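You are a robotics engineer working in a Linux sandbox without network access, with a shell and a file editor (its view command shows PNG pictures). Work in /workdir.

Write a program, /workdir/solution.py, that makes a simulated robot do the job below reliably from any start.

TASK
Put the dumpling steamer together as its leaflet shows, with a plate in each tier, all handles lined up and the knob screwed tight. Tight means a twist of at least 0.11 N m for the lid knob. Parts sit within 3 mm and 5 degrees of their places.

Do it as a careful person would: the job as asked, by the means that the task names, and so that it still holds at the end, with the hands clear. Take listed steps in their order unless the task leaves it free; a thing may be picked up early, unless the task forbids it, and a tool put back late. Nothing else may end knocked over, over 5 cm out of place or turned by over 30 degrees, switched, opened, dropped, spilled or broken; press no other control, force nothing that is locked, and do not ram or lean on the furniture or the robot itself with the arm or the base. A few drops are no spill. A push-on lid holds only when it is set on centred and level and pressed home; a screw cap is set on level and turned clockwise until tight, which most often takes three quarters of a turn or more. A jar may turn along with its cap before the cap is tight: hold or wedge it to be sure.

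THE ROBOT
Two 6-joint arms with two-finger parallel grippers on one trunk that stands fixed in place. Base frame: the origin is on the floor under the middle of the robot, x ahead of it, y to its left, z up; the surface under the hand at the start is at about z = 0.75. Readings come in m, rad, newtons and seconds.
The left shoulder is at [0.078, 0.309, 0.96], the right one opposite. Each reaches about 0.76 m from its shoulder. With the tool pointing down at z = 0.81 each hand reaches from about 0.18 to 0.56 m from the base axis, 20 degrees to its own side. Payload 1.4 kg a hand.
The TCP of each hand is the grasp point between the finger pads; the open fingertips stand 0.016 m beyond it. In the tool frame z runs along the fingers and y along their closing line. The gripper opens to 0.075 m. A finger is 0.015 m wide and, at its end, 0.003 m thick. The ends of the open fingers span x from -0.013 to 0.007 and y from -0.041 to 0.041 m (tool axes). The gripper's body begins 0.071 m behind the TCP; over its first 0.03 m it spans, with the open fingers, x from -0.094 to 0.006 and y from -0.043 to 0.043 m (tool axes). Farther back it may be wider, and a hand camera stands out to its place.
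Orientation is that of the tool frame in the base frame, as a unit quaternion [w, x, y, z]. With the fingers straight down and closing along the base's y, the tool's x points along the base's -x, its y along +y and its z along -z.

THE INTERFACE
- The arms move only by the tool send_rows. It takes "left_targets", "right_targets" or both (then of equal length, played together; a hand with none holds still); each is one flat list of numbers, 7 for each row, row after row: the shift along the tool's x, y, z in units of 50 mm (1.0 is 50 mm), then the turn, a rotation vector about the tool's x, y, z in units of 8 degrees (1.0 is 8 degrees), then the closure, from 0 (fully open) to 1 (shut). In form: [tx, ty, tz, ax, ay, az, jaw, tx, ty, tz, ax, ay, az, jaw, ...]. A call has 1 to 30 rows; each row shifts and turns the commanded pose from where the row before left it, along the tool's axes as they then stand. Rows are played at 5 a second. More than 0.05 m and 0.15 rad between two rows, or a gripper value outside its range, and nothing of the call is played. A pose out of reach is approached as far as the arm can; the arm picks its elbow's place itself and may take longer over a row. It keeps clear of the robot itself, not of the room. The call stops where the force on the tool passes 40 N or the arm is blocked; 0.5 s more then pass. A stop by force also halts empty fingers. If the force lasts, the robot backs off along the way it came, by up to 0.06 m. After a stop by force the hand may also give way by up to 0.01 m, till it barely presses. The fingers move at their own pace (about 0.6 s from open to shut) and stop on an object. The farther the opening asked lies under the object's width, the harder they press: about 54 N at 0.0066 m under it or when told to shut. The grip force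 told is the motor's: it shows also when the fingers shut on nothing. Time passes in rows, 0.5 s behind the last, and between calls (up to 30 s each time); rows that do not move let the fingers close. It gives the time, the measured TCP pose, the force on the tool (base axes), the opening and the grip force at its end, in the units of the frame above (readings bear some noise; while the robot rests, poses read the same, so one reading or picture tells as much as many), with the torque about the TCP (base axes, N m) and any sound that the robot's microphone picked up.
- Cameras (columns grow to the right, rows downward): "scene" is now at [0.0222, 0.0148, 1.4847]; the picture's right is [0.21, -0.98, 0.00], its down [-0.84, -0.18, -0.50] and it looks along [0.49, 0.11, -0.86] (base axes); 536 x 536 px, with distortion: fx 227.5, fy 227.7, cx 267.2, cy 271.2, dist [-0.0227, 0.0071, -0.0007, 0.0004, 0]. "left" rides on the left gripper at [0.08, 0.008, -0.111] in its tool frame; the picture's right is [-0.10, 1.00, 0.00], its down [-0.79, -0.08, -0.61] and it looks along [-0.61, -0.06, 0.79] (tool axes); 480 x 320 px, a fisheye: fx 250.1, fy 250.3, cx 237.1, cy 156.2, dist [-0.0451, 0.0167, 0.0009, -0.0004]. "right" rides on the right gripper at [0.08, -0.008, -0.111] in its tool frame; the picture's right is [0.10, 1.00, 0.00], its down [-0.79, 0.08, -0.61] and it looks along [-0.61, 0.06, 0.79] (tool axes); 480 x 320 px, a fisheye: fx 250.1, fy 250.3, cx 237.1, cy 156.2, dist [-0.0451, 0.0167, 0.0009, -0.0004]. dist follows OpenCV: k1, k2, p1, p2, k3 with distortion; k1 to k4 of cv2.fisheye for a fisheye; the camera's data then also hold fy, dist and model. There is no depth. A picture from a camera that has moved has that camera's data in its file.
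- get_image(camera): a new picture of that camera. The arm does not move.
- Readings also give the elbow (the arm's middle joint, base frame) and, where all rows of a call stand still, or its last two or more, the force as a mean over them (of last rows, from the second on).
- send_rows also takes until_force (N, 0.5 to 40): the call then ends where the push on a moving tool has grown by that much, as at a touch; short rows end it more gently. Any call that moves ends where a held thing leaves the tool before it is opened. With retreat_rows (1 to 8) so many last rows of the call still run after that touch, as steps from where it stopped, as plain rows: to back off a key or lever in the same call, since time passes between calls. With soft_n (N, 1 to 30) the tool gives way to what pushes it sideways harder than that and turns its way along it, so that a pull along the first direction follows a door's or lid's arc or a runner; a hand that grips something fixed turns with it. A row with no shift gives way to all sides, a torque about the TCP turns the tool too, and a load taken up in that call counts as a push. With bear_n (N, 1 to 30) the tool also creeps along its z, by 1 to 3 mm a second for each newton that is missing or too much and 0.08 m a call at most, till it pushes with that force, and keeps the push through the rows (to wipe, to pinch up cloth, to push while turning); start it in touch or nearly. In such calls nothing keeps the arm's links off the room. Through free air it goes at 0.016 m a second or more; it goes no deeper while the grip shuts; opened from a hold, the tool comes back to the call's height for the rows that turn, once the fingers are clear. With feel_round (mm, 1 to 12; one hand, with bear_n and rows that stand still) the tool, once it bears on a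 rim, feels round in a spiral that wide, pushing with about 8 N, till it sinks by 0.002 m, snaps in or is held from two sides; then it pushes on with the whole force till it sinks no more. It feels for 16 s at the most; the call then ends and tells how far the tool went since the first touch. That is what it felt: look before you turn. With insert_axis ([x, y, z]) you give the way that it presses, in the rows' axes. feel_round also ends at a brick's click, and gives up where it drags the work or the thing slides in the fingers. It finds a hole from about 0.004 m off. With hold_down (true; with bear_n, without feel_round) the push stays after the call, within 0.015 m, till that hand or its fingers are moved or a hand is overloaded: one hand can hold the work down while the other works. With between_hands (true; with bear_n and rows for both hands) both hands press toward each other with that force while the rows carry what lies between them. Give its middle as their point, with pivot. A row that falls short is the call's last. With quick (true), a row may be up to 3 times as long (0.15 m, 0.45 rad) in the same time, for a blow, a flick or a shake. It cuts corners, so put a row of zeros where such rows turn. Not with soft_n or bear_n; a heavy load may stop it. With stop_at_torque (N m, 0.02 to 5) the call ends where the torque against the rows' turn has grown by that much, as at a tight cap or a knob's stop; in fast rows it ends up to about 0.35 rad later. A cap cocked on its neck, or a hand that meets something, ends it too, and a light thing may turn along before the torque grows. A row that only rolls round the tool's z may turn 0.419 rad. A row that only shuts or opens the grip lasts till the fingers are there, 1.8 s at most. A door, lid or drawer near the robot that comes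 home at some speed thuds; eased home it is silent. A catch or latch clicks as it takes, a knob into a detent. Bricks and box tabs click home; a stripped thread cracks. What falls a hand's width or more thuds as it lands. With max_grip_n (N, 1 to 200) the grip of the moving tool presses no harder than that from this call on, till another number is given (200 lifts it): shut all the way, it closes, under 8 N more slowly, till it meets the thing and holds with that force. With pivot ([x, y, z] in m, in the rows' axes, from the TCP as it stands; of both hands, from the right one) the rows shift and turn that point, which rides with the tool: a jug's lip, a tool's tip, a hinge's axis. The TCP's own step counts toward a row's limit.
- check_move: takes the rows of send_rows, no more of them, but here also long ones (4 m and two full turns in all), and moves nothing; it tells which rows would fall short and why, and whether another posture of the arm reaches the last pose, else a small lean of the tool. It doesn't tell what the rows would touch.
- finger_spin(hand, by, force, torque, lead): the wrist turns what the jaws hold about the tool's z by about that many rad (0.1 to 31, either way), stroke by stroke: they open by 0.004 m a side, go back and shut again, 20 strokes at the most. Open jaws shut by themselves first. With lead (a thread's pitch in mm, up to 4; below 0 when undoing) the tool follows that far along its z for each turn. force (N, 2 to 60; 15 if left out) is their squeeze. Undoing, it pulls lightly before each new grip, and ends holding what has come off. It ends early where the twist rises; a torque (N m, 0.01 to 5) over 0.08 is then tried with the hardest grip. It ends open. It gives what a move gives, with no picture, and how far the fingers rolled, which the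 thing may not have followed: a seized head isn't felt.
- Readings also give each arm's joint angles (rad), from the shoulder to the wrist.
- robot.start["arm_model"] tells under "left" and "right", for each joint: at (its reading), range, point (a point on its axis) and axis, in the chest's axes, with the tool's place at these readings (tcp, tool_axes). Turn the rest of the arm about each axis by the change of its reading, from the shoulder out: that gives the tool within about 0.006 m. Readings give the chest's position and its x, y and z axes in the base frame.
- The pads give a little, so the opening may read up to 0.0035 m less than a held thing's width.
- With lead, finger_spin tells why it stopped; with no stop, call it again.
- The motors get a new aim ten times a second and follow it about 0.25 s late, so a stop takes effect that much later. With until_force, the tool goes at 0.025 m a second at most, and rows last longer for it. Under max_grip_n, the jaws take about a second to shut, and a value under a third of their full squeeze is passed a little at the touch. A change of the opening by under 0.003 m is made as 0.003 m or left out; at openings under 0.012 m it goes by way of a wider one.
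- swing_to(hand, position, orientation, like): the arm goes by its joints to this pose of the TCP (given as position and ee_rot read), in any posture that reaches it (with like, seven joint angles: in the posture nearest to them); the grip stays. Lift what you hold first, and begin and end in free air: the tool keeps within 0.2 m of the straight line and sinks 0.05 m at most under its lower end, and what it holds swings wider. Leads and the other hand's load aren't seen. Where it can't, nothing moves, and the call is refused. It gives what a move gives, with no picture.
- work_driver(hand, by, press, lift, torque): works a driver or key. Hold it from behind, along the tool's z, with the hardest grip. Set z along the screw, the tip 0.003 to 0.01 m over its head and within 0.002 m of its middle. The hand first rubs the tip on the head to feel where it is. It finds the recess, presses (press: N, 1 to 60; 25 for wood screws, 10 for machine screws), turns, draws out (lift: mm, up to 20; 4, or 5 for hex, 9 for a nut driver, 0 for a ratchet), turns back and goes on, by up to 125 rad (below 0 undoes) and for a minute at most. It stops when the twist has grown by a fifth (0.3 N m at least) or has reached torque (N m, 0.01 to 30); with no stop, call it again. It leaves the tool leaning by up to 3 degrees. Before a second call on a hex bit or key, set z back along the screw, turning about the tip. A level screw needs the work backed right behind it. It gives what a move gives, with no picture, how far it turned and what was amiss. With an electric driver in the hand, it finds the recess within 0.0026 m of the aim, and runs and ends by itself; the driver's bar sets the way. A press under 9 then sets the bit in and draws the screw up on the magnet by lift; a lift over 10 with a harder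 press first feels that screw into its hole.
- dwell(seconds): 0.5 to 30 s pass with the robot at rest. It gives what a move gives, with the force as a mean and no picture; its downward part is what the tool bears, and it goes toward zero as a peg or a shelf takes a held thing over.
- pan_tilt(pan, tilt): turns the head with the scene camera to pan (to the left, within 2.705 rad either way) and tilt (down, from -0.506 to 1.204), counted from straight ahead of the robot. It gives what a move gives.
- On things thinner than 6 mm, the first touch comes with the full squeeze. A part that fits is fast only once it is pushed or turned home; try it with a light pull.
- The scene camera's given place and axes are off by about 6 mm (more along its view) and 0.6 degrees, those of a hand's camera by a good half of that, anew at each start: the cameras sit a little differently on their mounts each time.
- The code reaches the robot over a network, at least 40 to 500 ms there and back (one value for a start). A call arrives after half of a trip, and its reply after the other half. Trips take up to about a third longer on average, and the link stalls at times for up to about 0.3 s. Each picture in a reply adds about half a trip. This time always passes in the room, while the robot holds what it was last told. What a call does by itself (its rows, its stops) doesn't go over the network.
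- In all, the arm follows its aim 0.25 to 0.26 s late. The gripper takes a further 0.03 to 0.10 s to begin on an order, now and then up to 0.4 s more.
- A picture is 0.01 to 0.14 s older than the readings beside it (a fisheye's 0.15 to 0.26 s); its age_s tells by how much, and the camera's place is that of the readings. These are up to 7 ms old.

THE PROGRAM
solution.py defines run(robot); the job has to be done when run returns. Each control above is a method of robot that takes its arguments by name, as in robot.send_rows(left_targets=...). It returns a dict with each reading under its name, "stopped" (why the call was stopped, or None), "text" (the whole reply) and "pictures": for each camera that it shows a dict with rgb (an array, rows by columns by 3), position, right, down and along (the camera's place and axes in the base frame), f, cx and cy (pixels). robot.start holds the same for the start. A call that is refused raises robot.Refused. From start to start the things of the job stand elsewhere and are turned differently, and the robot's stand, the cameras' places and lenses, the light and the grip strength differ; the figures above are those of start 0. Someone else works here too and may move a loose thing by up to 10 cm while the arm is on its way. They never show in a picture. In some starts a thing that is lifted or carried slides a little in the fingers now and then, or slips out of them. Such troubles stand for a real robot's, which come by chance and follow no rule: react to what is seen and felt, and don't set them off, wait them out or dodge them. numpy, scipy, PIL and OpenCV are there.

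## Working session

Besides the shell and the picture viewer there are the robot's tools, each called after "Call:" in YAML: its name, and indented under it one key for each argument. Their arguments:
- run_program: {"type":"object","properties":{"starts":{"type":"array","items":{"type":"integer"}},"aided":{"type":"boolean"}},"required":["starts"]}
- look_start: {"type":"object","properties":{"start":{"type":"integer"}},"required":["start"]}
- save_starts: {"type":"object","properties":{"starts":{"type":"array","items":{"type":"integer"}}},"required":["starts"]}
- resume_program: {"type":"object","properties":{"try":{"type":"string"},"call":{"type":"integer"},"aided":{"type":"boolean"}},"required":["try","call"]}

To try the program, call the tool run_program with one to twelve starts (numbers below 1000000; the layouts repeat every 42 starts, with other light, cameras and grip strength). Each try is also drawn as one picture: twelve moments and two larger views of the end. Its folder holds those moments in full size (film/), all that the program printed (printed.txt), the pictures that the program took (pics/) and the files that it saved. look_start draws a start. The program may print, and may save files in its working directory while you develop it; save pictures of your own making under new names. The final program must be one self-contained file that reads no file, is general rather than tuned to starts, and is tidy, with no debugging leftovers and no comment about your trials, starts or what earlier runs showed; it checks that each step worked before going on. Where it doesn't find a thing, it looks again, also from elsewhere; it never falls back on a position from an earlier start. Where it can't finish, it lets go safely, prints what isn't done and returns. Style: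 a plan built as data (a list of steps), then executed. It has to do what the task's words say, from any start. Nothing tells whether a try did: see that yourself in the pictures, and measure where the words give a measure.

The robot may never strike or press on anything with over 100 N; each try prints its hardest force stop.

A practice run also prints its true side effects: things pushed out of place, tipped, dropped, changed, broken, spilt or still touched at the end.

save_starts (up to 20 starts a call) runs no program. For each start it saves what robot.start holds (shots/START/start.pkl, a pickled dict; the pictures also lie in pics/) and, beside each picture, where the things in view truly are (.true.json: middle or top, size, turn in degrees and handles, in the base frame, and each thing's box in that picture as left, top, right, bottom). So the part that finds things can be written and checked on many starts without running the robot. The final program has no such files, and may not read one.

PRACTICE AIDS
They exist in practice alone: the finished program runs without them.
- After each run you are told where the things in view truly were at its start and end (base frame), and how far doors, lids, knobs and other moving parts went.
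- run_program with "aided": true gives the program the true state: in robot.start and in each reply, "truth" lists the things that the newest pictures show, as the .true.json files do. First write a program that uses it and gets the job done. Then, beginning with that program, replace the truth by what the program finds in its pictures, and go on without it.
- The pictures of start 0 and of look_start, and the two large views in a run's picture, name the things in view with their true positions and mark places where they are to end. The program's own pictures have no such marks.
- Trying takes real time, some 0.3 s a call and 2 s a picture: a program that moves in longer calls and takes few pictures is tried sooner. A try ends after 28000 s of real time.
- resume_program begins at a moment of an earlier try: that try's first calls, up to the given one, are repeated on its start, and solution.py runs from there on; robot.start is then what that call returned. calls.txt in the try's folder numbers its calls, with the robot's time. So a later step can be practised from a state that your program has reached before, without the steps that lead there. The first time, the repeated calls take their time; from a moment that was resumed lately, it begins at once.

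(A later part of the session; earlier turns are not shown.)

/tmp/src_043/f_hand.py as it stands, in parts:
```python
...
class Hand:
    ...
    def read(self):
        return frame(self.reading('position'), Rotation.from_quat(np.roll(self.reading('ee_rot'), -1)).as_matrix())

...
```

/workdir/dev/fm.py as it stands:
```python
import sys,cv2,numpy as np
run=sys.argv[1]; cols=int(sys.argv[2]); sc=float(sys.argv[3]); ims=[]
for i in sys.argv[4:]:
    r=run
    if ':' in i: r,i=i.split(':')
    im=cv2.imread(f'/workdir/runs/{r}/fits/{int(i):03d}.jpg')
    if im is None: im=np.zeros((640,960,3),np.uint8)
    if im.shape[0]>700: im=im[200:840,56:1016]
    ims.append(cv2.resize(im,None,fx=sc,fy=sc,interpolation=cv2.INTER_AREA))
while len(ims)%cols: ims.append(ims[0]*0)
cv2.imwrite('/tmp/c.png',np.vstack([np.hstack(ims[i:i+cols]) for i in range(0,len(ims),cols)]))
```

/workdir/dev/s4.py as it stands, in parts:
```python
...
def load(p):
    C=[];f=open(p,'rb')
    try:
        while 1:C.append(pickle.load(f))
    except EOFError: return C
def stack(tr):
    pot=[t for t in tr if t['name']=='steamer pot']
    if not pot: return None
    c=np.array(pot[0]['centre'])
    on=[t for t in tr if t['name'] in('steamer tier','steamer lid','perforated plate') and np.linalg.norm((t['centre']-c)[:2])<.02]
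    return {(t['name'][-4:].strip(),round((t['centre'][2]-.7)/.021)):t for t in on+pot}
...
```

```bash
cd /workdir; cat > dev/s5.py <<'EOF'
import pickle,numpy as np,glob,sys
np.set_printoptions(precision=1,suppress=True,linewidth=200,floatmode='fixed')
exec(open('dev/s4.py').read().split('from collections')[0])
d='/workdir/runs/'+sys.argv[1]; a,b=int(sys.argv[2]),int(sys.argv[3])
C=load(d+'/calls.pkl'); p0=None
for i,(n,k,r,w) in enumerate(C):
    if not a<=i+1<=b: continue
    if n=='get_image':
        s=stack(r['truth']) or {}; c=np.array(s[('pot',4)]['centre']) if s else 0
        print(i+1,'   ',' '.join(f"{k[0][0]}({(t['centre'][0]-c[0])*1e3:.0f},{(t['centre'][1]-c[1])*1e3:.0f};{t['yaw']:.0f})" for k,t in sorted(s.items(),key=lambda x:x[0][1])))
        continue
    p=np.array(r['right_position'])*1e3
    if p0 is None: p0=p
    print(i+1,f"{r['time_s']:.0f}",w[:22].ljust(22),'R',p-p0,'F',np.array(r['right_contact_force']),'L F',np.array(r['left_contact_force']),f"w {r['left_gripper_width']*1e3:.0f}")
EOF
python dev/s5.py 043_start35 545 585; grep -n "STEP screw" runs/041_start2/trace.txt;  python dev/s5.py 041_start2 530 575
```

```text
545 910 play<set_jaws<stroke<s R [0.0 0.0 0.0] F [0.5 0.0 0.2] L F [-3.3  0.8 -1.5] w 54
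546 915 play<move<screw_knob<a R [ 0.0 -0.1  0.0] F [-0.3  0.4 -0.3] L F [-6.9  5.4 -4.1] w 54
547     p(0,0;-90) t(1,-1;-89) t(2,0;-89) t(2,0;-90) l(2,0;-90)
548 918 play<set_jaws<stroke<s R [ 0.1 -0.1  0.0] F [-0.3 -0.2 -0.1] L F [-0.2  0.9  0.5] w 31
549 927 play<move<stroke<screw R [ 0.0 -0.1  0.0] F [ 0.3 -0.7  0.6] L F [-3.3 -1.3  0.3] w 31
550 928 play<set_jaws<stroke<s R [ 0.0 -0.1  0.0] F [ 0.6  0.2 -0.6] L F [-3.1  0.9 -1.4] w 54
551 933 play<move<screw_knob<a R [ 0.0 -0.1  0.0] F [0.2 0.3 0.0] L F [-3.8  3.1 -3.2] w 54
552     p(0,0;-90) t(1,-1;-89) t(2,0;-89) t(2,0;-90) l(2,0;-90)
553 935 play<move<reach<stroke R [ 0.0 -0.1  0.0] F [-0.5 -0.9  0.4] L F [ 2.3 -1.2  0.3] w 54
554 936 play<move<reach<stroke R [ 0.0 -0.1  0.0] F [ 0.1 -0.5 -0.3] L F [-1.3  0.7 -0.5] w 54
555 938 play<set_jaws<stroke<s R [ 0.1 -0.2  0.0] F [ 0.2  0.0 -0.2] L F [ 1.0 -1.0 -0.3] w 31
556 943 play<move<stroke<screw R [ 0.1 -0.2  0.0] F [ 0.2 -0.1 -0.2] L F [-4.2  0.6  0.2] w 31
557 945 play<set_jaws<stroke<s R [ 0.0 -0.2  0.0] F [ 1.5 -0.2  0.0] L F [ 1.2 -0.5  1.3] w 54
558 950 play<move<screw_knob<a R [ 0.0 -0.2  0.0] F [0.1 0.3 1.0] L F [-2.6  1.4 -1.5] w 54
559     p(0,0;-90) t(1,-1;-89) t(2,0;-89) t(2,-1;-90) l(3,0;-90)
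560 952 play<move<reach<stroke R [ 0.0 -0.2  0.0] F [ 0.4  0.7 -0.8] L F [ 5.8 -3.6  3.3] w 54
561 954 play<set_jaws<stroke<s R [ 0.1 -0.2  0.0] F [ 0.1 -0.9  0.0] L F [ 2.5 -0.7  2.0] w 31
562 960 play<move<stroke<screw R [ 0.0 -0.2  0.0] F [0.3 0.5 0.1] L F [-3.1 -1.0  0.0] w 31
563 962 play<set_jaws<stroke<s R [ 0.0 -0.2  0.0] F [ 0.0  0.1 -0.7] L F [-2.2 -0.2 -0.8] w 54
564 967 play<move<screw_knob<a R [ 0.0 -0.2  0.0] F [-0.3  0.7 -0.3] L F [-2.7  2.6 -1.5] w 54
565     p(0,0;-90) t(1,-1;-89) t(2,0;-89) t(2,-1;-90) l(3,0;-90)
566 969 play<set_jaws<stroke<s R [ 0.0 -0.2  0.0] F [-0.5 -0.4  0.0] L F [ 1.9 -0.9  0.2] w 31
567 976 play<move<stroke<screw R [-0.1 -0.4  0.1] F [ 0.9 -0.1 -0.7] L F [-3.8  0.8  0.8] w 31
568 976 play<set_jaws<stroke<s R [-0.1 -0.4  0.1] F [ 0.0 -0.8 -0.6] L F [-2.8  0.2 -0.5] w 54
569 982 play<move<screw_knob<a R [-0.1 -0.3  0.1] F [-1.0 -0.3  0.0] L F [-2.3  2.3 -1.4] w 54
570     p(0,0;-90) t(1,-1;-89) t(2,1;-89) t(2,0;-90) l(2,-1;-90)
571 983 play<move<reach<stroke R [-0.1 -0.3  0.1] F [ 1.0  0.0 -0.2] L F [-1.2  1.6 -0.9] w 54
572 985 play<set_jaws<stroke<s R [-0.1 -0.4  0.1] F [-0.3 -0.5 -0.9] L F [ 0.4 -0.2  0.4] w 31
573 993 play<move<stroke<screw R [ 0.0 -0.3  0.1] F [ 1.0  0.5 -0.1] L F [-2.8  0.8 -0.2] w 31
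574 994 play<set_jaws<stroke<s R [ 0.0 -0.3  0.1] F [ 0.3 -1.2  0.3] L F [ 0.0 -0.5 -0.1] w 54
575 1000 play<move<screw_knob<a R [ 0.0 -0.3  0.1] F [ 0.1  1.1 -0.4] L F [-2.4  2.5 -1.0] w 54
576     p(0,0;-90) t(1,-1;-89) t(2,1;-90) t(2,0;-90) l(2,-1;-90)
577 1002 play<set_jaws<stroke<s R [ 0.0 -0.3  0.1] F [ 0.1 -0.1 -0.2] L F [-1.1  0.5  0.7] w 31
578 1009 play<move<stroke<screw R [ 0.0 -0.3  0.1] F [-0.9 -0.6  0.8] L F [ 3.2 -1.9  1.7] w 31
579 1010 play<set_jaws<stroke<s R [-1.1 -0.5  1.3] F [-0.1  0.1 -2.3] L F [-0.5  0.8 -1.2] w 54
580 1015 play<move<screw_knob<a R [-1.1 -0.6  1.0] F [ 0.0 -0.4 -0.7] L F [-2.4  1.6 -2.2] w 54
581     p(0,0;-91) l(1,0;153) t(0,1;-91) t(1,3;-90) t(-1,-2;-90) l(-3,-2;-89)
582 1017 play<move<reach<stroke R [-1.1 -0.6  1.0] F [-1.1 -0.5 -0.2] L F [ 7.7 -5.4  3.4] w 54
583 1018 play<move<reach<stroke R [-1.1 -0.6  1.0] F [-0.2 -0.2 -0.7] L F [ 7.7 -5.5  3.8] w 54
584 1020 play<set_jaws<stroke<s R [-1.1 -0.6  0.9] F [-0.2 -0.6 -0.4] L F [-7.7  6.1 -0.3] w 31
585 1026 play<move<stroke<screw R [-0.7 -0.6  0.5] F [ 0.0 -0.2 -0.8] L F [-3.7  0.0  0.7] w 31
823: 902.8 c511 STEP screw the knob tight
530 944 play<move<approach_kno R [0.0 0.0 0.0] F [ 0.6 -1.1  0.9] L F [2.2 0.4 0.9] w 54
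531     p(0,0;-90) t(1,-2;-90) t(1,-1;-91) t(1,0;-89) l(2,0;-90)
532 948 play<move<screw_knob<a R [0.0 0.0 0.0] F [ 0.5 -1.2  1.6] L F [-2.6  2.7 -1.5] w 54
533     p(0,0;-90) t(1,-2;-90) t(1,-1;-91) t(1,0;-89) l(2,0;-90)
534 950 play<move<reach<stroke R [0.0 0.0 0.0] F [-0.2 -1.1  1.2] L F [ 1.7 -1.9  0.9] w 54
535 952 play<set_jaws<stroke<s R [0.0 0.0 0.0] F [0.6 0.3 0.6] L F [-2.9  2.8 -0.1] w 31
536 958 play<move<stroke<screw R [-0.4 -0.3 -0.4] F [-0.1  0.3  0.6] L F [-2.3  1.3  0.1] w 31
537 959 play<set_jaws<stroke<s R [-0.4 -0.4 -0.5] F [-0.2 -0.1  0.3] L F [-1.9  1.0  0.4] w 54
538 965 play<move<screw_knob<a R [-0.4 -0.5 -0.7] F [ 0.6 -1.2  0.8] L F [-3.2  4.3 -3.3] w 54
539     p(0,0;-90) t(1,-1;-89) t(2,1;-88) t(2,-1;-90) l(3,-2;-91)
540 966 play<move<reach<stroke R [-0.4 -0.5 -0.7] F [-0.5 -1.2  0.2] L F [ 2.0 -2.5  1.7] w 54
541 968 play<move<reach<stroke R [-0.3 -0.3 -0.6] F [ 0.8 -0.7  0.1] L F [-5.2  4.5 -4.0] w 54
542 970 play<set_jaws<stroke<s R [-0.2 -0.4 -0.7] F [ 1.0 -0.6  1.4] L F [-1.1  2.3  0.8] w 31
543 977 play<move<stroke<screw R [-1.1 -0.1 -1.0] F [-1.3  0.1  0.1] L F [-2.4  1.0 -0.6] w 31
544 978 play<set_jaws<stroke<s R [-1.1 -0.1 -1.0] F [-1.6 -0.4 -0.1] L F [-3.7 -0.2 -2.0] w 54
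545 983 play<move<screw_knob<a R [-1.0 -0.2 -1.2] F [-1.3 -0.2 -0.2] L F [ 5.6 -4.2  3.1] w 54
546     p(0,0;-89) t(2,-1;-88) t(3,-1;-87) t(2,-2;-90) l(2,-2;-90)
547 986 play<set_jaws<stroke<s R [-1.0 -0.1 -1.3] F [-0.4  0.3 -0.2] L F [ 0.7 -1.5  1.1] w 31
548 994 play<move<stroke<screw R [-0.9 -0.4 -1.3] F [-1.1  0.0 -0.2] L F [-2.9  0.3  0.9] w 31
549 995 play<set_jaws<stroke<s R [-0.9 -0.4 -1.3] F [-0.9 -0.5 -0.4] L F [-2.9  1.0 -2.9] w 54
550 1000 play<move<screw_knob<a R [-0.8 -0.4 -1.4] F [-1.0 -0.7 -0.1] L F [-2.0  2.9 -1.2] w 54
551     p(0,0;-89) t(2,-1;-88) t(3,-1;-87) t(2,-2;-90) l(1,-2;-90)
552 1002 play<move<reach<stroke R [-0.8 -0.4 -1.4] F [-1.4 -1.7 -0.5] L F [-2.1  1.5 -1.3] w 54
553 1003 play<move<reach<stroke R [-0.8 -0.4 -1.4] F [-2.1 -0.6 -0.6] L F [-2.1  2.6 -1.4] w 54
554 1005 play<set_jaws<stroke<s R [-0.8 -0.4 -1.5] F [-0.8 -0.7 -0.2] L F [-0.9  1.9 -0.2] w 31
555 1012 play<move<stroke<screw R [-0.7 -0.4 -1.5] F [-1.3 -0.3 -0.7] L F [-9.4  2.5  0.2] w 31
556 1013 play<set_jaws<stroke<s R [-0.7 -0.4 -1.5] F [-0.7 -0.4 -0.1] L F [ 1.3 -0.9  1.8] w 54
557 1019 play<move<screw_knob<a R [-0.7 -0.4 -1.5] F [-0.9 -0.8 -0.4] L F [-2.0  3.1 -2.4] w 54
558     p(0,0;-89) t(2,-1;-88) t(3,-1;-87) t(2,-1;-90) l(2,-2;-90)
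559 1021 play<move<reach<stroke R [-0.7 -0.4 -1.5] F [-1.3 -0.8 -0.7] L F [-0.4  1.3 -0.1] w 54
560 1022 play<move<reach<stroke R [-0.7 -0.4 -1.5] F [-0.8  0.4 -0.1] L F [-0.5  0.6 -1.5] w 54
561 1024 play<set_jaws<stroke<s R [-0.6 -0.4 -1.5] F [-0.7 -1.0 -0.1] L F [-1.7  1.4  1.1] w 31
562 1032 play<move<stroke<screw R [-0.6 -0.4 -1.5] F [-0.3 -0.4 -0.2] L F [-0.5  0.1  0.2] w 31
563 1033 play<set_jaws<stroke<s R [-0.6 -0.3 -1.5] F [-0.9 -0.3 -0.3] L F [ 1.1 -0.2  0.5] w 54
564 1038 play<move<screw_knob<a R [-0.6 -0.4 -1.5] F [-0.4 -0.7  0.1] L F [-0.5  1.6 -2.6] w 54
565     p(0,0;-89) t(2,-1;-88) t(3,-1;-87) t(2,-1;-90) l(2,-2;-90)
566 1040 play<move<reach<stroke R [ 0.6 -0.7 -1.3] F [-1.2 -0.4 -0.2] L F [ 0.3 -1.0 -0.2] w 54
567 1041 play<move<reach<stroke R [ 0.6 -0.7 -1.3] F [-0.4  0.0 -1.3] L F [-1.4  2.0 -2.0] w 54
568 1044 play<set_jaws<stroke<s R [ 0.6 -0.6 -1.4] F [-1.1  0.2  0.1] L F [-2.2  1.8  0.7] w 31
569 1050 play<move<stroke<screw R [ 0.8 -0.8 -1.8] F [-0.9 -0.8  0.6] L F [-4.3  2.2  0.8] w 31
570 1052 play<set_jaws<stroke<s R [ 0.7 -0.8 -1.8] F [-0.4 -0.1  0.6] L F [-3.4  1.0 -0.8] w 54
571 1057 play<move<screw_knob<a R [ 1.0 -0.7 -2.0] F [-0.6 -1.1  0.1] L F [-7.4  8.4 -5.9] w 54
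572     p(0,0;-89) t(0,-1;-89) t(2,-1;-93) t(2,-2;-89) l(2,-2;-90)
573 1059 play<move<reach<stroke R [ 1.0 -0.8 -2.0] F [-0.3  0.2 -0.1] L F [-2.7  1.4 -1.5] w 54
574 1061 play<set_jaws<stroke<s R [ 1.0 -0.8 -2.0] F [0.1 0.5 0.1] L F [-0.9 -0.5  0.5] w 31
575 1069 play<move<stroke<screw R [ 1.0 -0.9 -2.4] F [-1.3 -0.8  0.3] L F [-2.0  0.3  0.2] w 31
```

```bash
cd /workdir; awk '/STEP plate in the third/{f=1} f' runs/043_start33/trace.txt | grep -v "bias\|TEXT" | head -50 | cut -c1-190; ls runs/043_start33/fits | tr '\n' ' ' | cut -c1-900
```

```text
 496.8 c267 STEP plate in the third tier
 516.4 c268 left travel<park n3 to [ 169  548 1018] off [-0.8 -1.6 -2.4] 0.4 F [1.2 1.5 1.2] Tz 0.00 
 520.3 c269 right travel<park n1 to [ 239 -329 1001] off [-1.4  0.9  1.3] 0.5 F [-0.7  0.8 -1.5] Tz 0.01 
 520.3 c270 SURVEY stack 6 pot err [-2.3 -5.9  0.0] yaw -1.8 tilt 0.0/0
 520.3 c270 PLAN plate left final True cost 2.0 from [709.0 267.0 754.0] to [352.0  94.0 907.0] tilt 46 yaw -0 -> 0
 522.9 c271 left jaws 40 -> 39.9 0.0
 527.5 c272 left travel<pick n1 to [688 271 846] off [ 6.1  4.5 13.5] 1.6 F [-5.3  0.7  2.4] Tz 0.05 
 527.5 c273   pic61 look<pick<fetch q 0.16 (106+33) moved 31.2 4.3 plate err [358.2 165.5 -65.6] yaw 0.0 tilt 3.8/0 [1.2s]
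 527.5 c273 TROUBLE the left camera does not find the plate where it is expected look<pick<fetch
 530.3 c274 left jaws 40 -> 39.9 0.3
 532.1 c275 left recover<attempt n1 to [655 272 861] off [ -2.8   1.2 -11.8] 1.2 F [11.8 -0.6 -1.4] Tz 0.05 
 536.6 c276 left travel<park n1 to [ 171  549 1022] off [ 1.0 -1.1  1.6] 0.3 F [-1.3 -1.8 -1.9] Tz 0.04 
 536.6 c277 SURVEY stack 6 pot err [-2.3 -5.9  0.0] yaw -1.8 tilt 0.0/0
 536.6 c277     [439 531 754] lid err [ 4.5  0.8 -4.1] yaw -0.1 tilt 0.3/0
 536.6 c277     [316  90 911] plate err [-35.9 -11.4  45.3] yaw 0.0 tilt 1.0/0
 536.6 c277     [ 456 -315  756] knob err [ 3.1 -3.0 -1.7] yaw 0.0 tilt 0.1/0
 542.8 c278 left jaws 75 -> 75.0 0.0
 551.6 c280 left travel<stand_by n3 to [280 148 997] off [-2.8  1.2 -0.6] 0.4 F [-3.3 -1.9 -3.4] Tz 0.12 
 551.6 c281   pic63 look<accept<add q 0.41 (280+73) moved 3.0 1.2 plate err [-35.9 -11.4  45.3] yaw 0.0 tilt 1.0/0 [1.7s]
 551.6 c281 PLAN plate left final True cost 0.0 from [351.0  93.0 907.0] to [352.0  94.0 907.0] tilt 13 yaw -50 -> -50
 557.1 c282 left jaws 40 -> 39.9 0.1
 559.8 c283 left travel<pick n3 to [347  99 991] off [ 1.7 -0.6  3.2] 0.3 F [0.8 0.4 0.6] Tz 0.03 
 559.8 c284   pic64 look<pick<fetch q 0.30 (60+26) moved 28.7 2.6 plate err [-2.0 -6.6 35.9] yaw 0.0 tilt 2.7/0 [1.0s]
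 563.4 c285 left reach<pick n1 to [345  99 951] off [ 0.0 -0.2 -0.7] 0.2 F [ 2.4 -1.1  0.4] Tz -0.01 
 563.4 c286   pic65 look<pick<fetch q 0.50 (40+31) moved 18.6 3.4 plate err [-1.7 -6.6 31.1] yaw 0.0 tilt 0.6/0 [0.3s]
 565.6 c287 left reach<pick n1 to [346 100 948] off [0.1 0.9 0.8] 0.2 F [ 1.0 -0.7  0.7] Tz 0.03 
 568.1 c288 left pick<fetch n2 to [347  97 920] off [-1.0  0.2 -1.7] 0.4 F [0.0 0.2 0.3] Tz 0.02 
 568.1 c289   pic66 look<pick<fetch q 0.19 (41+41) moved 4.3 4.8 plate err [-2.5 -6.1 30.0] yaw 0.0 tilt 2.9/0 [0.3s]
 568.1 c289 TROUBLE the left camera does not find the plate where it is expected look<pick<fetch
 570.0 c290 left jaws 40 -> 39.9 0.0
 571.9 c291 left recover<attempt n1 to [340 105 960] off [-0.5 -0.3  0.6] 0.3 F [ 2.0 -3.0 -0.2] Tz 0.07 
 577.2 c292 left travel<park n3 to [ 171  550 1021] off [1.1 0.2 1.0] 0.2 F [-0.2 -1.4 -0.5] Tz -0.06 
 577.2 c293 SURVEY stack 6 pot err [-2.3 -5.9  0.0] yaw -1.8 tilt 0.0/0
 577.2 c293     [439 531 754] lid err [ 4.5  0.8 -4.1] yaw -0.1 tilt 0.3/0
 577.2 c293     [350  94 897] plate err [-1.7 -6.6 31.1] yaw 0.0 tilt 0.6/0
 577.2 c293     [ 456 -315  756] knob err [ 3.1 -3.0 -1.7] yaw 0.0 tilt 0.1/0
 579.8 c294 left jaws 75 -> 75.0 0.0
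 584.3 c295 left travel<stand_by n1 to [316 123 998] off [ 1.0 -1.2  0.3] 0.3 F [-1.5  0.5 -0.6] Tz 0.01 
 584.3 c296   pic68 look<accept<add q 0.49 (350+85) moved 7.3 0.4 plate err [-1.7 -6.6 31.1] yaw 0.0 tilt 0.6/0 [1.4s]
 584.3 c296     misfit accept<add 0.22 TRUE plate-tier [ -1.0   1.0 -28.5] yaw -1 tilt 0 EST [ 0.7  0.2 12.8] yaw 88.6 tilt 1.0
 584.3 c296 DONE plate in the third tier
 584.3 c296 STEP lid
 592.7 c297 left travel<park n3 to [ 169  551 1021] off [-1.5  0.8  0.6] 0.4 F [-0.2 -2.0 -2.4] Tz -0.03 
 592.7 c298 SURVEY stack 7 pot err [-2.3 -5.9  0.0] yaw -1.8 tilt 0.0/0
 592.7 c298 PLAN lid left final True cost 0.1 from [439.0 531.0 754.0] to [352.0  94.0 936.0] tilt 20 yaw -12 -> -40
 595.3 c299 left jaws 26 -> 25.6 0.0
 598.9 c300 left travel<pick n1 to [428 532 862] off [ 2.2 -1.0  1.8] 0.8 F [-7.1 -4.8 -0.9] Tz 0.06 
 598.9 c301   pic70 look<pick<fetch q 0.79 (53+35) moved 4.7 1.2 lid err [ 4.1  0.8 -3.0] yaw -0.7 tilt 0.7/0 [0.3s]
 601.4 c302 left reach<pick n1 to [428 531 829] off [-1.8 -1.8 -2.1] 0.5 F [1.3 1.1 0.7] Tz 0.03 
 601.4 c303   pic71 look<pick<fetch q 0.78 (52+46) moved 1.0 0.3 lid err [ 3.9  1.0 -3.0] yaw -0.6 tilt 0.7/0 [0.1s]
003.jpg 004.jpg 005.jpg 006.jpg 007.jpg 008.jpg 009.jpg 010.jpg 011.jpg 012.jpg 013.jpg 014.jpg 015.jpg 016.jpg 017.jpg 018.jpg 019.jpg 020.jpg 021.jpg 022.jpg 023.jpg 024.jpg 025.jpg 026.jpg 027.jpg 028.jpg 029.jpg 030.jpg 031.jpg 032.jpg 033.jpg 034.jpg 035.jpg 036.jpg 037.jpg 038.jpg 039.jpg 040.jpg 041.jpg 042.jpg 043.jpg 044.jpg 045.jpg 046.jpg 047.jpg 048.jpg 049.jpg 050.jpg 051.jpg 052.jpg 053.jpg 054.jpg 055.jpg 056.jpg 057.jpg 058.jpg 059.jpg 060.jpg 061.jpg 062.jpg 063.jpg 064.jpg 065.jpg 066.jpg 067.jpg 068.jpg 069.jpg 070.jpg 071.jpg 072.jpg 073.jpg 074.jpg 075.jpg 076.jpg 077.jpg 078.jpg 079.jpg 080.jpg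 081.jpg 082.jpg 083.jpg 084.jpg 085.jpg 086.jpg 087.jpg 088.jpg 089.jpg 090.jpg 091.jpg 092.jpg 093.jpg 094.jpg 095.jpg 096.jpg 097.jpg 098.jpg 099.jpg 100.jpg 101.jpg 102.jpg 103.jpg 104.jpg 105.jpg 106.jpg 107.jpg 108.jpg 109.jpg 110.jpg 111.jpg 
```

```bash
cd /workdir; sed -n 95,327p src/c_vision.py
```

```text
        w = unit(self.middle - eye)
        u = unit(np.cross(w, [.6, .64, .48]))
        self.axes = np.array([u, np.cross(w, u), w])
        flat = self.flatten(points)
        order = cv2.convexHull((flat * 1e3).astype(np.float32), returnPoints=False)[:, 0]
        self.loop, self.flat = points[np.r_[order, order[0]]], flat[np.r_[order, order[0]]]

    def flatten(self, points):
        X = (points - self.eye) @ self.axes.T
        return X[:, :2] / np.maximum(X[:, 2:], 1e-3)

    def covers(self, points, margin):
        sides = unit(np.diff(self.flat, axis=0))
        normals = np.stack([sides[:, 1], -sides[:, 0]], -1)
        return (self.flatten(points) @ normals.T - (self.flat[:-1] * normals).sum(1)).max(1) < margin

    def hides(self, points, margin):
        return self.covers(points, margin) & ((points - self.middle) @ self.axes[2] > 0)

    def samples(self, n):
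        """Evenly spaced points and the steps between them, such that the outside lies on the left."""
        way = np.r_[0, np.cumsum(np.linalg.norm(np.diff(self.flat, axis=0), axis=1))]
        at = (np.arange(n)[:, None] + [0, -.2, .2]) % n * way[-1] / n
        X = np.stack([np.interp(at, way, self.loop[:, i]) for i in range(3)], -1)
        return X[:, 0], (X[:, 2] - X[:, 1]) * 2.5


class Sight:
    """One part as seen from one point, in the part's own frame."""

    def __init__(self, part, eye):
        self.part, self.into = part, inverse(part.T)
        self.eye = apply(self.into, eye)
        self.blacks = [Outline(b, self.eye) for b in part.shape.blacks]
        self.steels = [Outline(b, self.eye) for b in part.shape.steels]

    def hides(self, points, margin, but=None):
        eye, rays = self.eye, points - self.eye
        end = 1 - 3 * MM / np.linalg.norm(rays, axis=1)
        hidden = np.zeros(len(points), bool)
        a, b = (rays[:, :2] ** 2).sum(1) + 1e-12, rays[:, :2] @ eye[:2]
        for r, low, high in np.array(self.part.shape.walls) * MM:
            square = b * b - a * (eye[:2] @ eye[:2] - r * r)
            for sign in (-1, 1):
                t = (sign * np.sqrt(np.abs(square)) - b) / a
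                z = eye[2] + t * rays[:, 2]
                hidden |= (square > 0) & (t > 0) & (t < end) & (z > low) & (z < high)
        for inner, outer, z in np.array(self.part.shape.discs) * MM:
            t = (z - eye[2]) / (rays[:, 2] + 1e-12)
            r = np.linalg.norm(eye[:2] + t[:, None] * rays[:, :2], axis=1)
            hidden |= (t > 0) & (t < end) & (r > inner) & (r < outer)
        for body in self.blacks:
            if body is not but:
                hidden |= body.hides(points, margin) if but is None else body.covers(points, margin)
        for body in self.steels:
            hidden |= body.hides(points, 0) if but is None else body.covers(points, margin)
        return hidden

    def edges(self, margin):
        """Rows of point (3), step to the next point (3), weight, black or not and group; in the room's frame."""
        shape, out = self.part.shape, []

        def add(points, steps, weight, body=None):
            rows = np.c_[points, steps, np.tile([weight, body is not None, len(out)], (len(points), 1))]
            out.append(rows[~self.hides(points, margin, body)])

        for r, z, bead, weight in shape.rings:
            points = ring(r, z) * MM
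            steps, rays = np.cross(UP, points) * 2 * np.pi / len(points), points - self.eye
            aside = unit(np.cross(steps, rays)) * np.maximum(bead * MM, .6 * margin * np.linalg.norm(rays, axis=1))[:, None]
            for side in ((1, -1) if bead else (0,)):
                add(points + side * aside, steps, weight)
        for body in self.blacks:
            add(*body.samples(32), 1.5, body)
        for chain in shape.lines:
            for start, step in zip(chain, np.diff(chain, axis=0)):
                n = int(np.linalg.norm(step) / (3 * MM)) + 1
                add(start + (np.arange(n)[:, None] + .5) * step / n, np.tile(step / n, (n, 1)), 1.5, chain)
        for r, low, high in np.array(shape.walls[:1]) * MM:
            away = np.linalg.norm(self.eye[:2])
            if away > 1.1 * r and high - low > 20 * MM:
                heights = np.arange(low + 3 * MM, high - 2 * MM, 5 * MM)
                for sign in (-1, 1):
                    side = heading(np.arctan2(self.eye[1], self.eye[0]) + sign * np.arccos(shape.radius / away))
                    add(side * shape.radius + heights[:, None] * UP, np.tile(UP * 5 * MM, (len(heights), 1)), .7)
        rows = np.vstack(out)
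        rows[:, :3], rows[:, 3:6] = apply(self.part.T, rows[:, :3]), rows[:, 3:6] @ self.part.T[:3, :3].T
        return rows


class Edges:
    """The edges of one part that a view should show."""

    def __init__(self, view, sight, others, masked=True):
        margin = 1.5 / view.f[0]
        rows = sight.edges(margin)
        for other in others:
            if other is not sight and len(rows):
                rows = rows[~other.hides(apply(other.into, rows[:, :3]), margin)]
        pixels = view.project(rows[:, :3])
        if masked:
            keep = view.shows(pixels)
            rows, pixels = rows[keep], pixels[keep]
        steps = (view.project(rows[:, :3] + rows[:, 3:6] * .1) - pixels) * 10
        self.view, self.points, self.pixels, self.along = view, rows[:, :3], pixels, unit(steps)
        self.normal = np.stack([self.along[:, 1], -self.along[:, 0]], -1)
        self.length = np.linalg.norm(steps, axis=1)
        self.weight = rows[:, 6] * np.minimum(self.length / 4, 1)
        self.black, self.group = rows[:, 7] > 0, rows[:, 8]

    def match(self, spread):
        """For each point: how far the picture's edge lies along its normal, and how sure that is (0 to 1)."""
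        view = self.view
        offsets = np.arange(-2.5 * spread - .5, 2.5 * spread + .6, .5)
        line = self.pixels[:, None] + self.normal[:, None] * offsets[:, None]
        reach = self.along[:, None] * np.minimum(self.length * .35, 2.5)[:, None, None]
        slope = sum(sample(view.slope, line + s * reach) for s in (-1, 0, 1)) / 3
        across = (slope * self.normal[:, None]).sum(-1)
        across = np.where(self.black[:, None], across, np.abs(across))
        strength = view.strength(across, (slope * self.along[:, None]).sum(-1), sample(view.bright, line), self.black[:, None])
        before, here, after = across[:, :-2], across[:, 1:-1], across[:, 2:]
        peak = (here > before) & (here >= after) & view.shows(line[:, 1:-1])
        where = offsets[1:-1] + peak * .25 * (before - after) / np.minimum(before - 2 * here + after, -1e-6)
        belief = peak * strength[:, 1:-1] * np.exp(-.5 * (where / spread) ** 2)
        pull = belief ** 2
        return (pull * where).sum(1) / (pull.sum(1) + 1e-9), belief.max(1, initial=0)

    def sensitivity(self):
        """Pixels along the normal for each metre that a point moves."""
        moved = self.view.project(self.points[:, None] + np.eye(3) * 1e-5)
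        return ((moved - self.pixels[:, None]) * self.normal[:, None]).sum(-1) * 1e5


def hidden(points, eye, parts):
    """Which points these parts hide from an eye."""
    sights = [Sight(part, eye) for part in parts]
    return np.any([sight.hides(apply(sight.into, points), 0) for sight in sights] + [np.zeros(len(points))], 0)


def edges_of(view, parts, around=(), masked=True):
    sights = [Sight(part, view.T[:3, 3]) for part in [*parts, *around]]
    return [Edges(view, sight, sights, masked) for sight in sights[:len(parts)]]


def refine(views, groups, spreads, around=(), priors=None):
    """Corrects cameras and parts together, so that the models' edges meet those in the pictures.

    groups: (parts, sigma) for each set of parts that moves as one; sigma tells how far it may lie from
    where it is believed: three shifts and three turns in the room's axes. priors: the believed frames,
    if they are not the present ones. Returns the covariance of all corrections."""
    parts = [part for members, _ in groups for part in members]
    owner = [len(views) + g for g, (members, _) in enumerate(groups) for _ in members]
    bodies = [[view] for view in views] + [members for members, _ in groups]
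    pivots = [view.pivot for view in views] + [np.zeros(3)] * len(groups)
    priors = priors or [members[0].T for members in bodies]
    firmness = 1 / np.concatenate([view.sigma for view in views] + [sigma for _, sigma in groups]) ** 2
    for spread in spreads:
        centres = [apply(members[0].T, pivot) for members, pivot in zip(bodies, pivots)]
        strayed = np.concatenate([np.r_[centre - apply(prior, pivot), rotvec(members[0].T[:3, :3] @ prior[:3, :3].T)]
                                  for members, centre, prior, pivot in zip(bodies, centres, priors, pivots)])
        H, g = np.diag(firmness), -firmness * strayed
        for v, view in enumerate(views):
            for edges, b in zip(edges_of(view, parts, around), owner):
                offset, belief = edges.match(spread)
                G = edges.sensitivity()
                J = np.zeros((len(G), len(g)))
                for body, sign in ((v, -1), (b, 1)):
                    J[:, 6 * body:6 * body + 6] = sign * np.c_[G, np.cross(edges.points - centres[body], G)]
                weight = edges.weight * belief / (spread * spread + 1)
                H += J.T @ (J * weight[:, None])
                g += J.T @ (offset * weight)
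        for members, centre, step in zip(bodies, centres, np.linalg.solve(H, g).reshape(-1, 6)):
            for member in members:
                member.T = shifted(turned(member.T, step[3:], centre), step[:3])
    return np.linalg.inv(H)


def support(view, parts, around=(), spread=.8):
    """For each part: the weight of its edges that the picture confirms and that it should show; steel, black."""
    out = []
    for edges in edges_of(view, parts, around):
        found = edges.match(spread)[1] * edges.weight
        out.append([[found[which].sum(), edges.weight[which].sum()] for which in (~edges.black, edges.black)])
    return np.array(out)


def search(view, parts, around, reach, count):
    """The best few frames of the camera for these parts, among all that are turned by up to `reach`."""
    found = edges_of(view, parts, around, masked=False)
    points, normal, black, weight = (np.concatenate([getattr(e, name) for e in found])
                                     for name in ('points', 'normal', 'black', 'weight'))
    layer = np.round(np.arctan2(normal[:, 1], normal[:, 0]) * 8 / np.pi).astype(int) % 16 + 16 * black
    eye, gaze = view.T[:3, 3], unit(points.mean(0) - view.T[:3, 3])
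    side = unit(np.cross(gaze, view.T[:3, 1]))
    steps = np.arange(-reach, reach + 1e-9, 3 / view.f[0])
    turns = rot((steps[:, None, None] * side + steps[:, None] * np.cross(gaze, side)).reshape(-1, 3)) @ view.T[:3, :3]
    nearer = np.array([-8, 0, 8]) * MM
    scores = []
    for shift in nearer:
        pixels = view.lens((points - eye - gaze * shift) @ turns).round().astype(int)
        columns, rows = np.clip(pixels, 0, np.array(view.grey.shape[::-1]) - 1).transpose(2, 0, 1)
        scores.append(view.edge_maps[layer, rows, columns] @ weight)
    best, depth = np.max(scores, 0), np.argmax(scores, 0)
    grid = np.float32(best.reshape(len(steps), -1))
    peaks = np.flatnonzero(grid >= cv2.dilate(grid, np.ones((3, 3))))
    return [frame(eye + gaze * nearer[depth[i]], turns[i]) for i in peaks[np.argsort(-best[peaks])][:count]]


def quality(found):
    """From the sums of `support`: the share of a part's edges that were seen; black edges must not be missing."""
    (steel, steel_due), (black, black_due) = found
    return (steel + black - .5 * (black_due - black)) / (steel_due + black_due + 8)


def locate(view, parts, sigma, around=(), reach=9 * DEG, leans=()):
    """Finds parts that stand as one in a view and corrects them and the camera. Returns the fit's quality.

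    It starts from what is believed, from the best turns of the camera within reach, and from these leans of the parts."""
    bodies = [view, *parts]
    before = [body.T for body in bodies]

    def fit(frames, spreads=(4, 3, 2, 1.5, 1.2, 1)):
        for body, T in zip(bodies, frames):
            body.T = T
        refine([view], [(parts, sigma)], spreads, around, before[:2])
        return quality(support(view, parts, around).sum(0)), [body.T for body in bodies]

    starts = [view.T] + (search(view, parts, around, reach, 4) if reach else [])
    fits = sorted((fit([start] + before[1:]) for start in starts), key=lambda found: -found[0])
    for (_, (camera, *frames)), lean in itertools.product(fits[:2], leans):
        middle = Part(parts[0].kind, frames[0]).middle
        fits.append(fit([camera] + [turned(T, lean, middle) for T in frames]))
    return fit(max(fits, key=lambda found: found[0])[1], (1.5, 1, 1))[0]
```

```bash
cd /workdir; python dev/fm.py 043_start33 2 0.8 60 68
```

```text
(no output)
```

View /tmp/c.png

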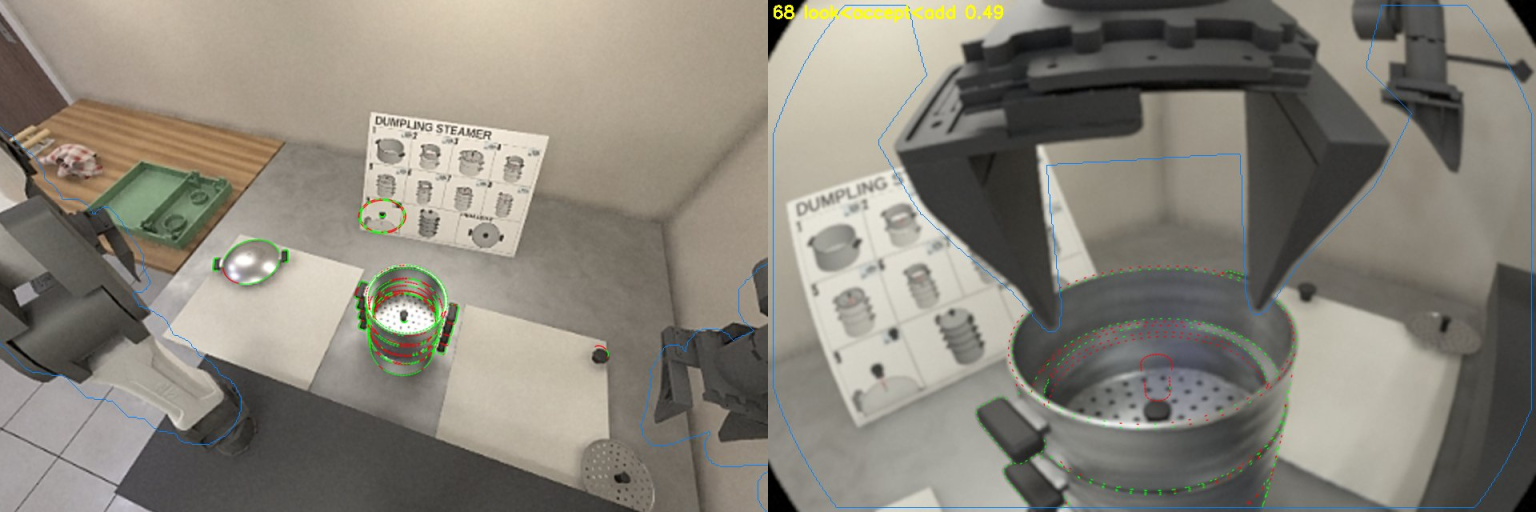

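```bash
cd /workdir; ls runs/043_start33; grep -A9 SURVEY runs/043_start33/trace.txt | grep "SURVEY\|err" | grep -v "pic[0-9]" | head -30 | cut -c1-120; sed -n 1,95p src/c_vision.py; cat /tmp/t2.py | head -20; ls shots | wc -l
```

```text
calls.pkl
calls.txt
cases.pkl
film
film.png
fits
pics
pics.pkl
printed.txt
snap124.pkl
snap15.pkl
snap158.pkl
snap160.pkl
snap19.pkl
snap238.pkl
snap265.pkl
snap267.pkl
snap296.pkl
snap431.pkl
snap444.pkl
snap50.pkl
snap52.pkl
solution.py
surveys.pkl
trace.txt
   8.9 c8 SURVEY stack 0 
   8.9 c8     [447 529 754] lid err [11.6 -1.3 -4.0] yaw 0.7 tilt 0.3/0
   8.9 c8     [ 519 -164  754] plate err [ 5.5 -4.8 -2.8] yaw 0.0 tilt 1.6/6
   8.9 c8     [265 -99 755] plate err [ 7.2 -4.0 -2.8] yaw 0.0 tilt 1.0/0
   8.9 c8     [716 265 755] plate err [200.7 424.4  -2.0] yaw 0.0 tilt 5.9/6
   8.9 c8     [357  96 753] pot err [ 4.8 -4.4  3.4] yaw 0.5 tilt 0.2/0
   8.9 c8     [276 529 754] tier err [10.9 -1.0 -4.2] yaw -0.3 tilt 0.6/0
   8.9 c8     [274 338 754] tier err [ 8.7 -2.1 -4.0] yaw -0.5 tilt 0.2/0
   8.9 c8     [445 338 754] tier err [10.3 -2.1 -4.0] yaw -0.8 tilt 0.1/0
   8.9 c8     [ 460 -320  754] knob err [ 7.0 -8.0 -4.0] yaw 0.0 tilt 0.0/0
  36.9 c17 SURVEY stack 1 pot err [-1.3 -4.9 -0.0] yaw 0.0 tilt 0.0/0
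  36.9 c17     [439 531 754] lid err [ 4.5  0.8 -4.1] yaw -0.1 tilt 0.3/0
  36.9 c17     [ 510 -164  754] plate err [-3.4 -4.7 -2.8] yaw 0.0 tilt 1.7/6
  36.9 c17     [ 257 -100  755] plate err [-1.0 -4.6 -2.8] yaw 0.0 tilt 0.9/0
  36.9 c17     [709 267 754] plate err [195.0 425.8  -2.6] yaw 0.0 tilt 1.0/6
  36.9 c17     [269 533 754] tier err [ 3.6  2.6 -4.3] yaw -0.6 tilt 1.1/0
  36.9 c17     [266 339 754] tier err [ 1.3 -1.1 -3.7] yaw -0.2 tilt 0.5/0
  36.9 c17     [438 339 754] tier err [ 3.0 -1.4 -4.0] yaw -0.5 tilt 0.4/0
  36.9 c17     [ 453 -320  754] knob err [-0.5 -8.0 -4.0] yaw 0.0 tilt 0.0/0
  50.4 c21 SURVEY stack 1 pot err [-1.3 -4.9 -0.0] yaw 0.0 tilt 0.0/0
  50.4 c21     [439 531 754] lid err [ 4.5  0.8 -4.1] yaw -0.1 tilt 0.3/0
  50.4 c21     [ 510 -164  754] plate err [-3.4 -4.7 -2.8] yaw 0.0 tilt 1.7/6
  50.4 c21     [ 257 -100  755] plate err [-1.0 -4.6 -2.8] yaw 0.0 tilt 0.9/0
  50.4 c21     [709 267 754] plate err [195.0 425.8  -2.6] yaw 0.0 tilt 1.0/6
  50.4 c21     [269 533 754] tier err [ 3.6  2.6 -4.3] yaw -0.6 tilt 1.1/0
  50.4 c21     [266 339 754] tier err [ 1.3 -1.1 -3.7] yaw -0.2 tilt 0.5/0
  50.4 c21     [438 339 754] tier err [ 3.0 -1.4 -4.0] yaw -0.5 tilt 0.4/0
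  50.4 c21     [ 456 -315  756] knob err [ 3.1 -3.0 -1.7] yaw 0.0 tilt 0.1/0
 117.2 c55 SURVEY stack 2 pot err [-1.3 -4.9  0.0] yaw 0.0 tilt 0.0/0
 234.3 c126 SURVEY stack 3 pot err [-2.3 -5.9  0.0] yaw -1.0 tilt 0.0/0


# ---------------------------------------------------------------- pictures

class View:
    """One picture and its camera; T is the camera's frame and is corrected by fitting."""

    def __init__(self, picture):
        u, _, v = np.linalg.svd(np.array([picture[k] for k in ('right', 'down', 'along')], float).T)
        self.T = frame(picture['position'], u @ v)
        self.f = np.array([picture['f'], picture['fy']])
        self.c = np.array([picture['cx'], picture['cy']])
        self.k = picture['dist']
        self.fisheye = picture['model'] == 'fisheye'
        self.rgb = picture['rgb']
        self.grey = cv2.GaussianBlur(self.rgb.astype(np.float32).mean(2), (0, 0), .6)
        self.bright = cv2.GaussianBlur(self.grey, (0, 0), 2) + .25 * np.median(self.grey)
        self.slope = np.dstack([cv2.Scharr(self.grey, -1, 1, 0), cv2.Scharr(self.grey, -1, 0, 1)]) / 32
        self.noise = np.percentile(np.abs(self.slope), 40) * 1.6
        self.open = np.zeros(self.grey.shape, np.uint8)
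        self.open[3:-3, 3:-3] = 1
        if self.fisheye:
            rows, columns = np.indices(self.grey.shape)
            self.open[np.hypot(columns - self.c[0], rows - self.c[1]) > 252] = 0
        self.pivot = np.zeros(3)
        self.sigma = np.array([6 * MM] * 3 + [.6 * DEG] * 3)

    def lens(self, X):
        """Pixels of points given in the camera's frame."""
        k = self.k
        if self.fisheye:
            r = np.hypot(X[..., 0], X[..., 1]) + 1e-12
            t = np.arctan2(r, X[..., 2])
            t2 = t * t
            return X[..., :2] * (t * (1 + t2 * (k[0] + t2 * (k[1] + t2 * (k[2] + t2 * k[3])))) / r)[..., None] * self.f + self.c
        depth = np.maximum(X[..., 2], .01)
        x, y = X[..., 0] / depth, X[..., 1] / depth
        r2 = x * x + y * y
        g = 1 + r2 * (k[0] + r2 * (k[1] + r2 * k[4]))
        return np.stack([x * g + 2 * k[2] * x * y + k[3] * (r2 + 2 * x * x),
                         y * g + k[2] * (r2 + 2 * y * y) + 2 * k[3] * x * y], -1) * self.f + self.c

    def project(self, points):
        return self.lens((points - self.T[:3, 3]) @ self.T[:3, :3])

    def shows(self, pixels):
        return sample(self.open, pixels, cv2.INTER_NEAREST) > 0

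    def blank(self, points, margin):
        """Leaves out the part of the picture that a convex body covers."""
        border = Outline(points, self.T[:3, 3])
        pixels = self.project(np.vstack([border.loop, border.samples(60)[0]]))
        hull = cv2.convexHull(np.clip(pixels, -2000, 2000).round().astype(np.int32))
        cv2.fillConvexPoly(self.open, hull, 0)
        cv2.polylines(self.open, [hull], True, 0, 2 * margin)

    def blank_all(self, T, bodies, margin):
        for points in bodies:
            self.blank(apply(T, points), margin)
        self.__dict__.pop('edge_maps', None)

    @cached_property
    def edge_maps(self):
        """Softened edge strength for 16 directions of the normal; first of steel edges, then of black ones."""
        maps = []
        for black in (False, True):
            for k in range(16 if black else 8):
                c, s, _ = heading(k * np.pi / 8)
                across = self.slope @ np.float32([c, s])
                edge = self.strength(across if black else np.abs(across), self.slope @ np.float32([-s, c]), self.bright, black)
                edge = cv2.dilate(np.float32(edge * self.open), np.ones((3, 3)))
                maps.append((cv2.GaussianBlur(edge, (0, 0), 1.5) - .7 * cv2.blur(edge, (25, 25))) * self.open)
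        return np.array(maps[:8] + maps)

    def strength(self, across, along, bright, black):
        contrast = (across - .7 * np.abs(along) - self.noise) / (bright + 1)
        return np.clip(np.where(black, (contrast - .02) / .07, contrast / .03), 0, 1)


def sample(image, pixels, how=cv2.INTER_LINEAR):
    """The image's values at pixels of any array shape."""
    flat = np.asarray(pixels, np.float32).reshape(-1, 2)
    n = len(flat)
    grid = np.zeros((n // 1024 + 1, 1024, 2), np.float32)
    grid.reshape(-1, 2)[:n] = flat
    values = cv2.remap(image, grid, None, how).reshape(-1, *image.shape[2:])[:n]
    return values.reshape(pixels.shape[:-1] + image.shape[2:])


class Outline:
    """The silhouette of a convex body, seen from a point."""

    def __init__(self, points, eye):
        self.eye, self.middle = eye, points.mean(0)
        w = unit(self.middle - eye)
import os; os.chdir('/tmp')
exec(open('/workdir/solution.py').read())
import glob
class R: start={}
snap=sorted(glob.glob('/workdir/runs/041_start11/snap*.pkl'),key=lambda s:int(s.split('snap')[-1][:-4]))[-1]
st=pickle.load(open(snap,'rb'))
R.start=st['hands']['left']['readings']
job=_restore(R,snap)
np.set_printoptions(precision=3,suppress=True,linewidth=200)
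print(Room.wall,[ (p.kind,p.p) for p in job.loose])
lid=job.loose[0]
fr,c=grips('lid')
cost=c+strain('left',pick_frames(lid.T,fr)).max(-1)
for i in np.flatnonzero(np.isfinite(cost)):
    P=pick_frames(lid.T,fr[i]); T=lid.T@fr[i]
    print(i,round(cost[i],2),np.arccos(-T[2,2])/DEG,joint_room('left',P),has_room('left','lid',lid.T,P,job.others(lid),5*MM),clearance('left',P,OPENING['lid'],job.others(lid)), bool(job.free_way(job.hands['left'],back_off(T,.055))))
print(job.to_stack(lid,job.stack)); print(job.free_places(lid,job.stack)[:5]); print(job.relays(lid,job.stack))
40
```

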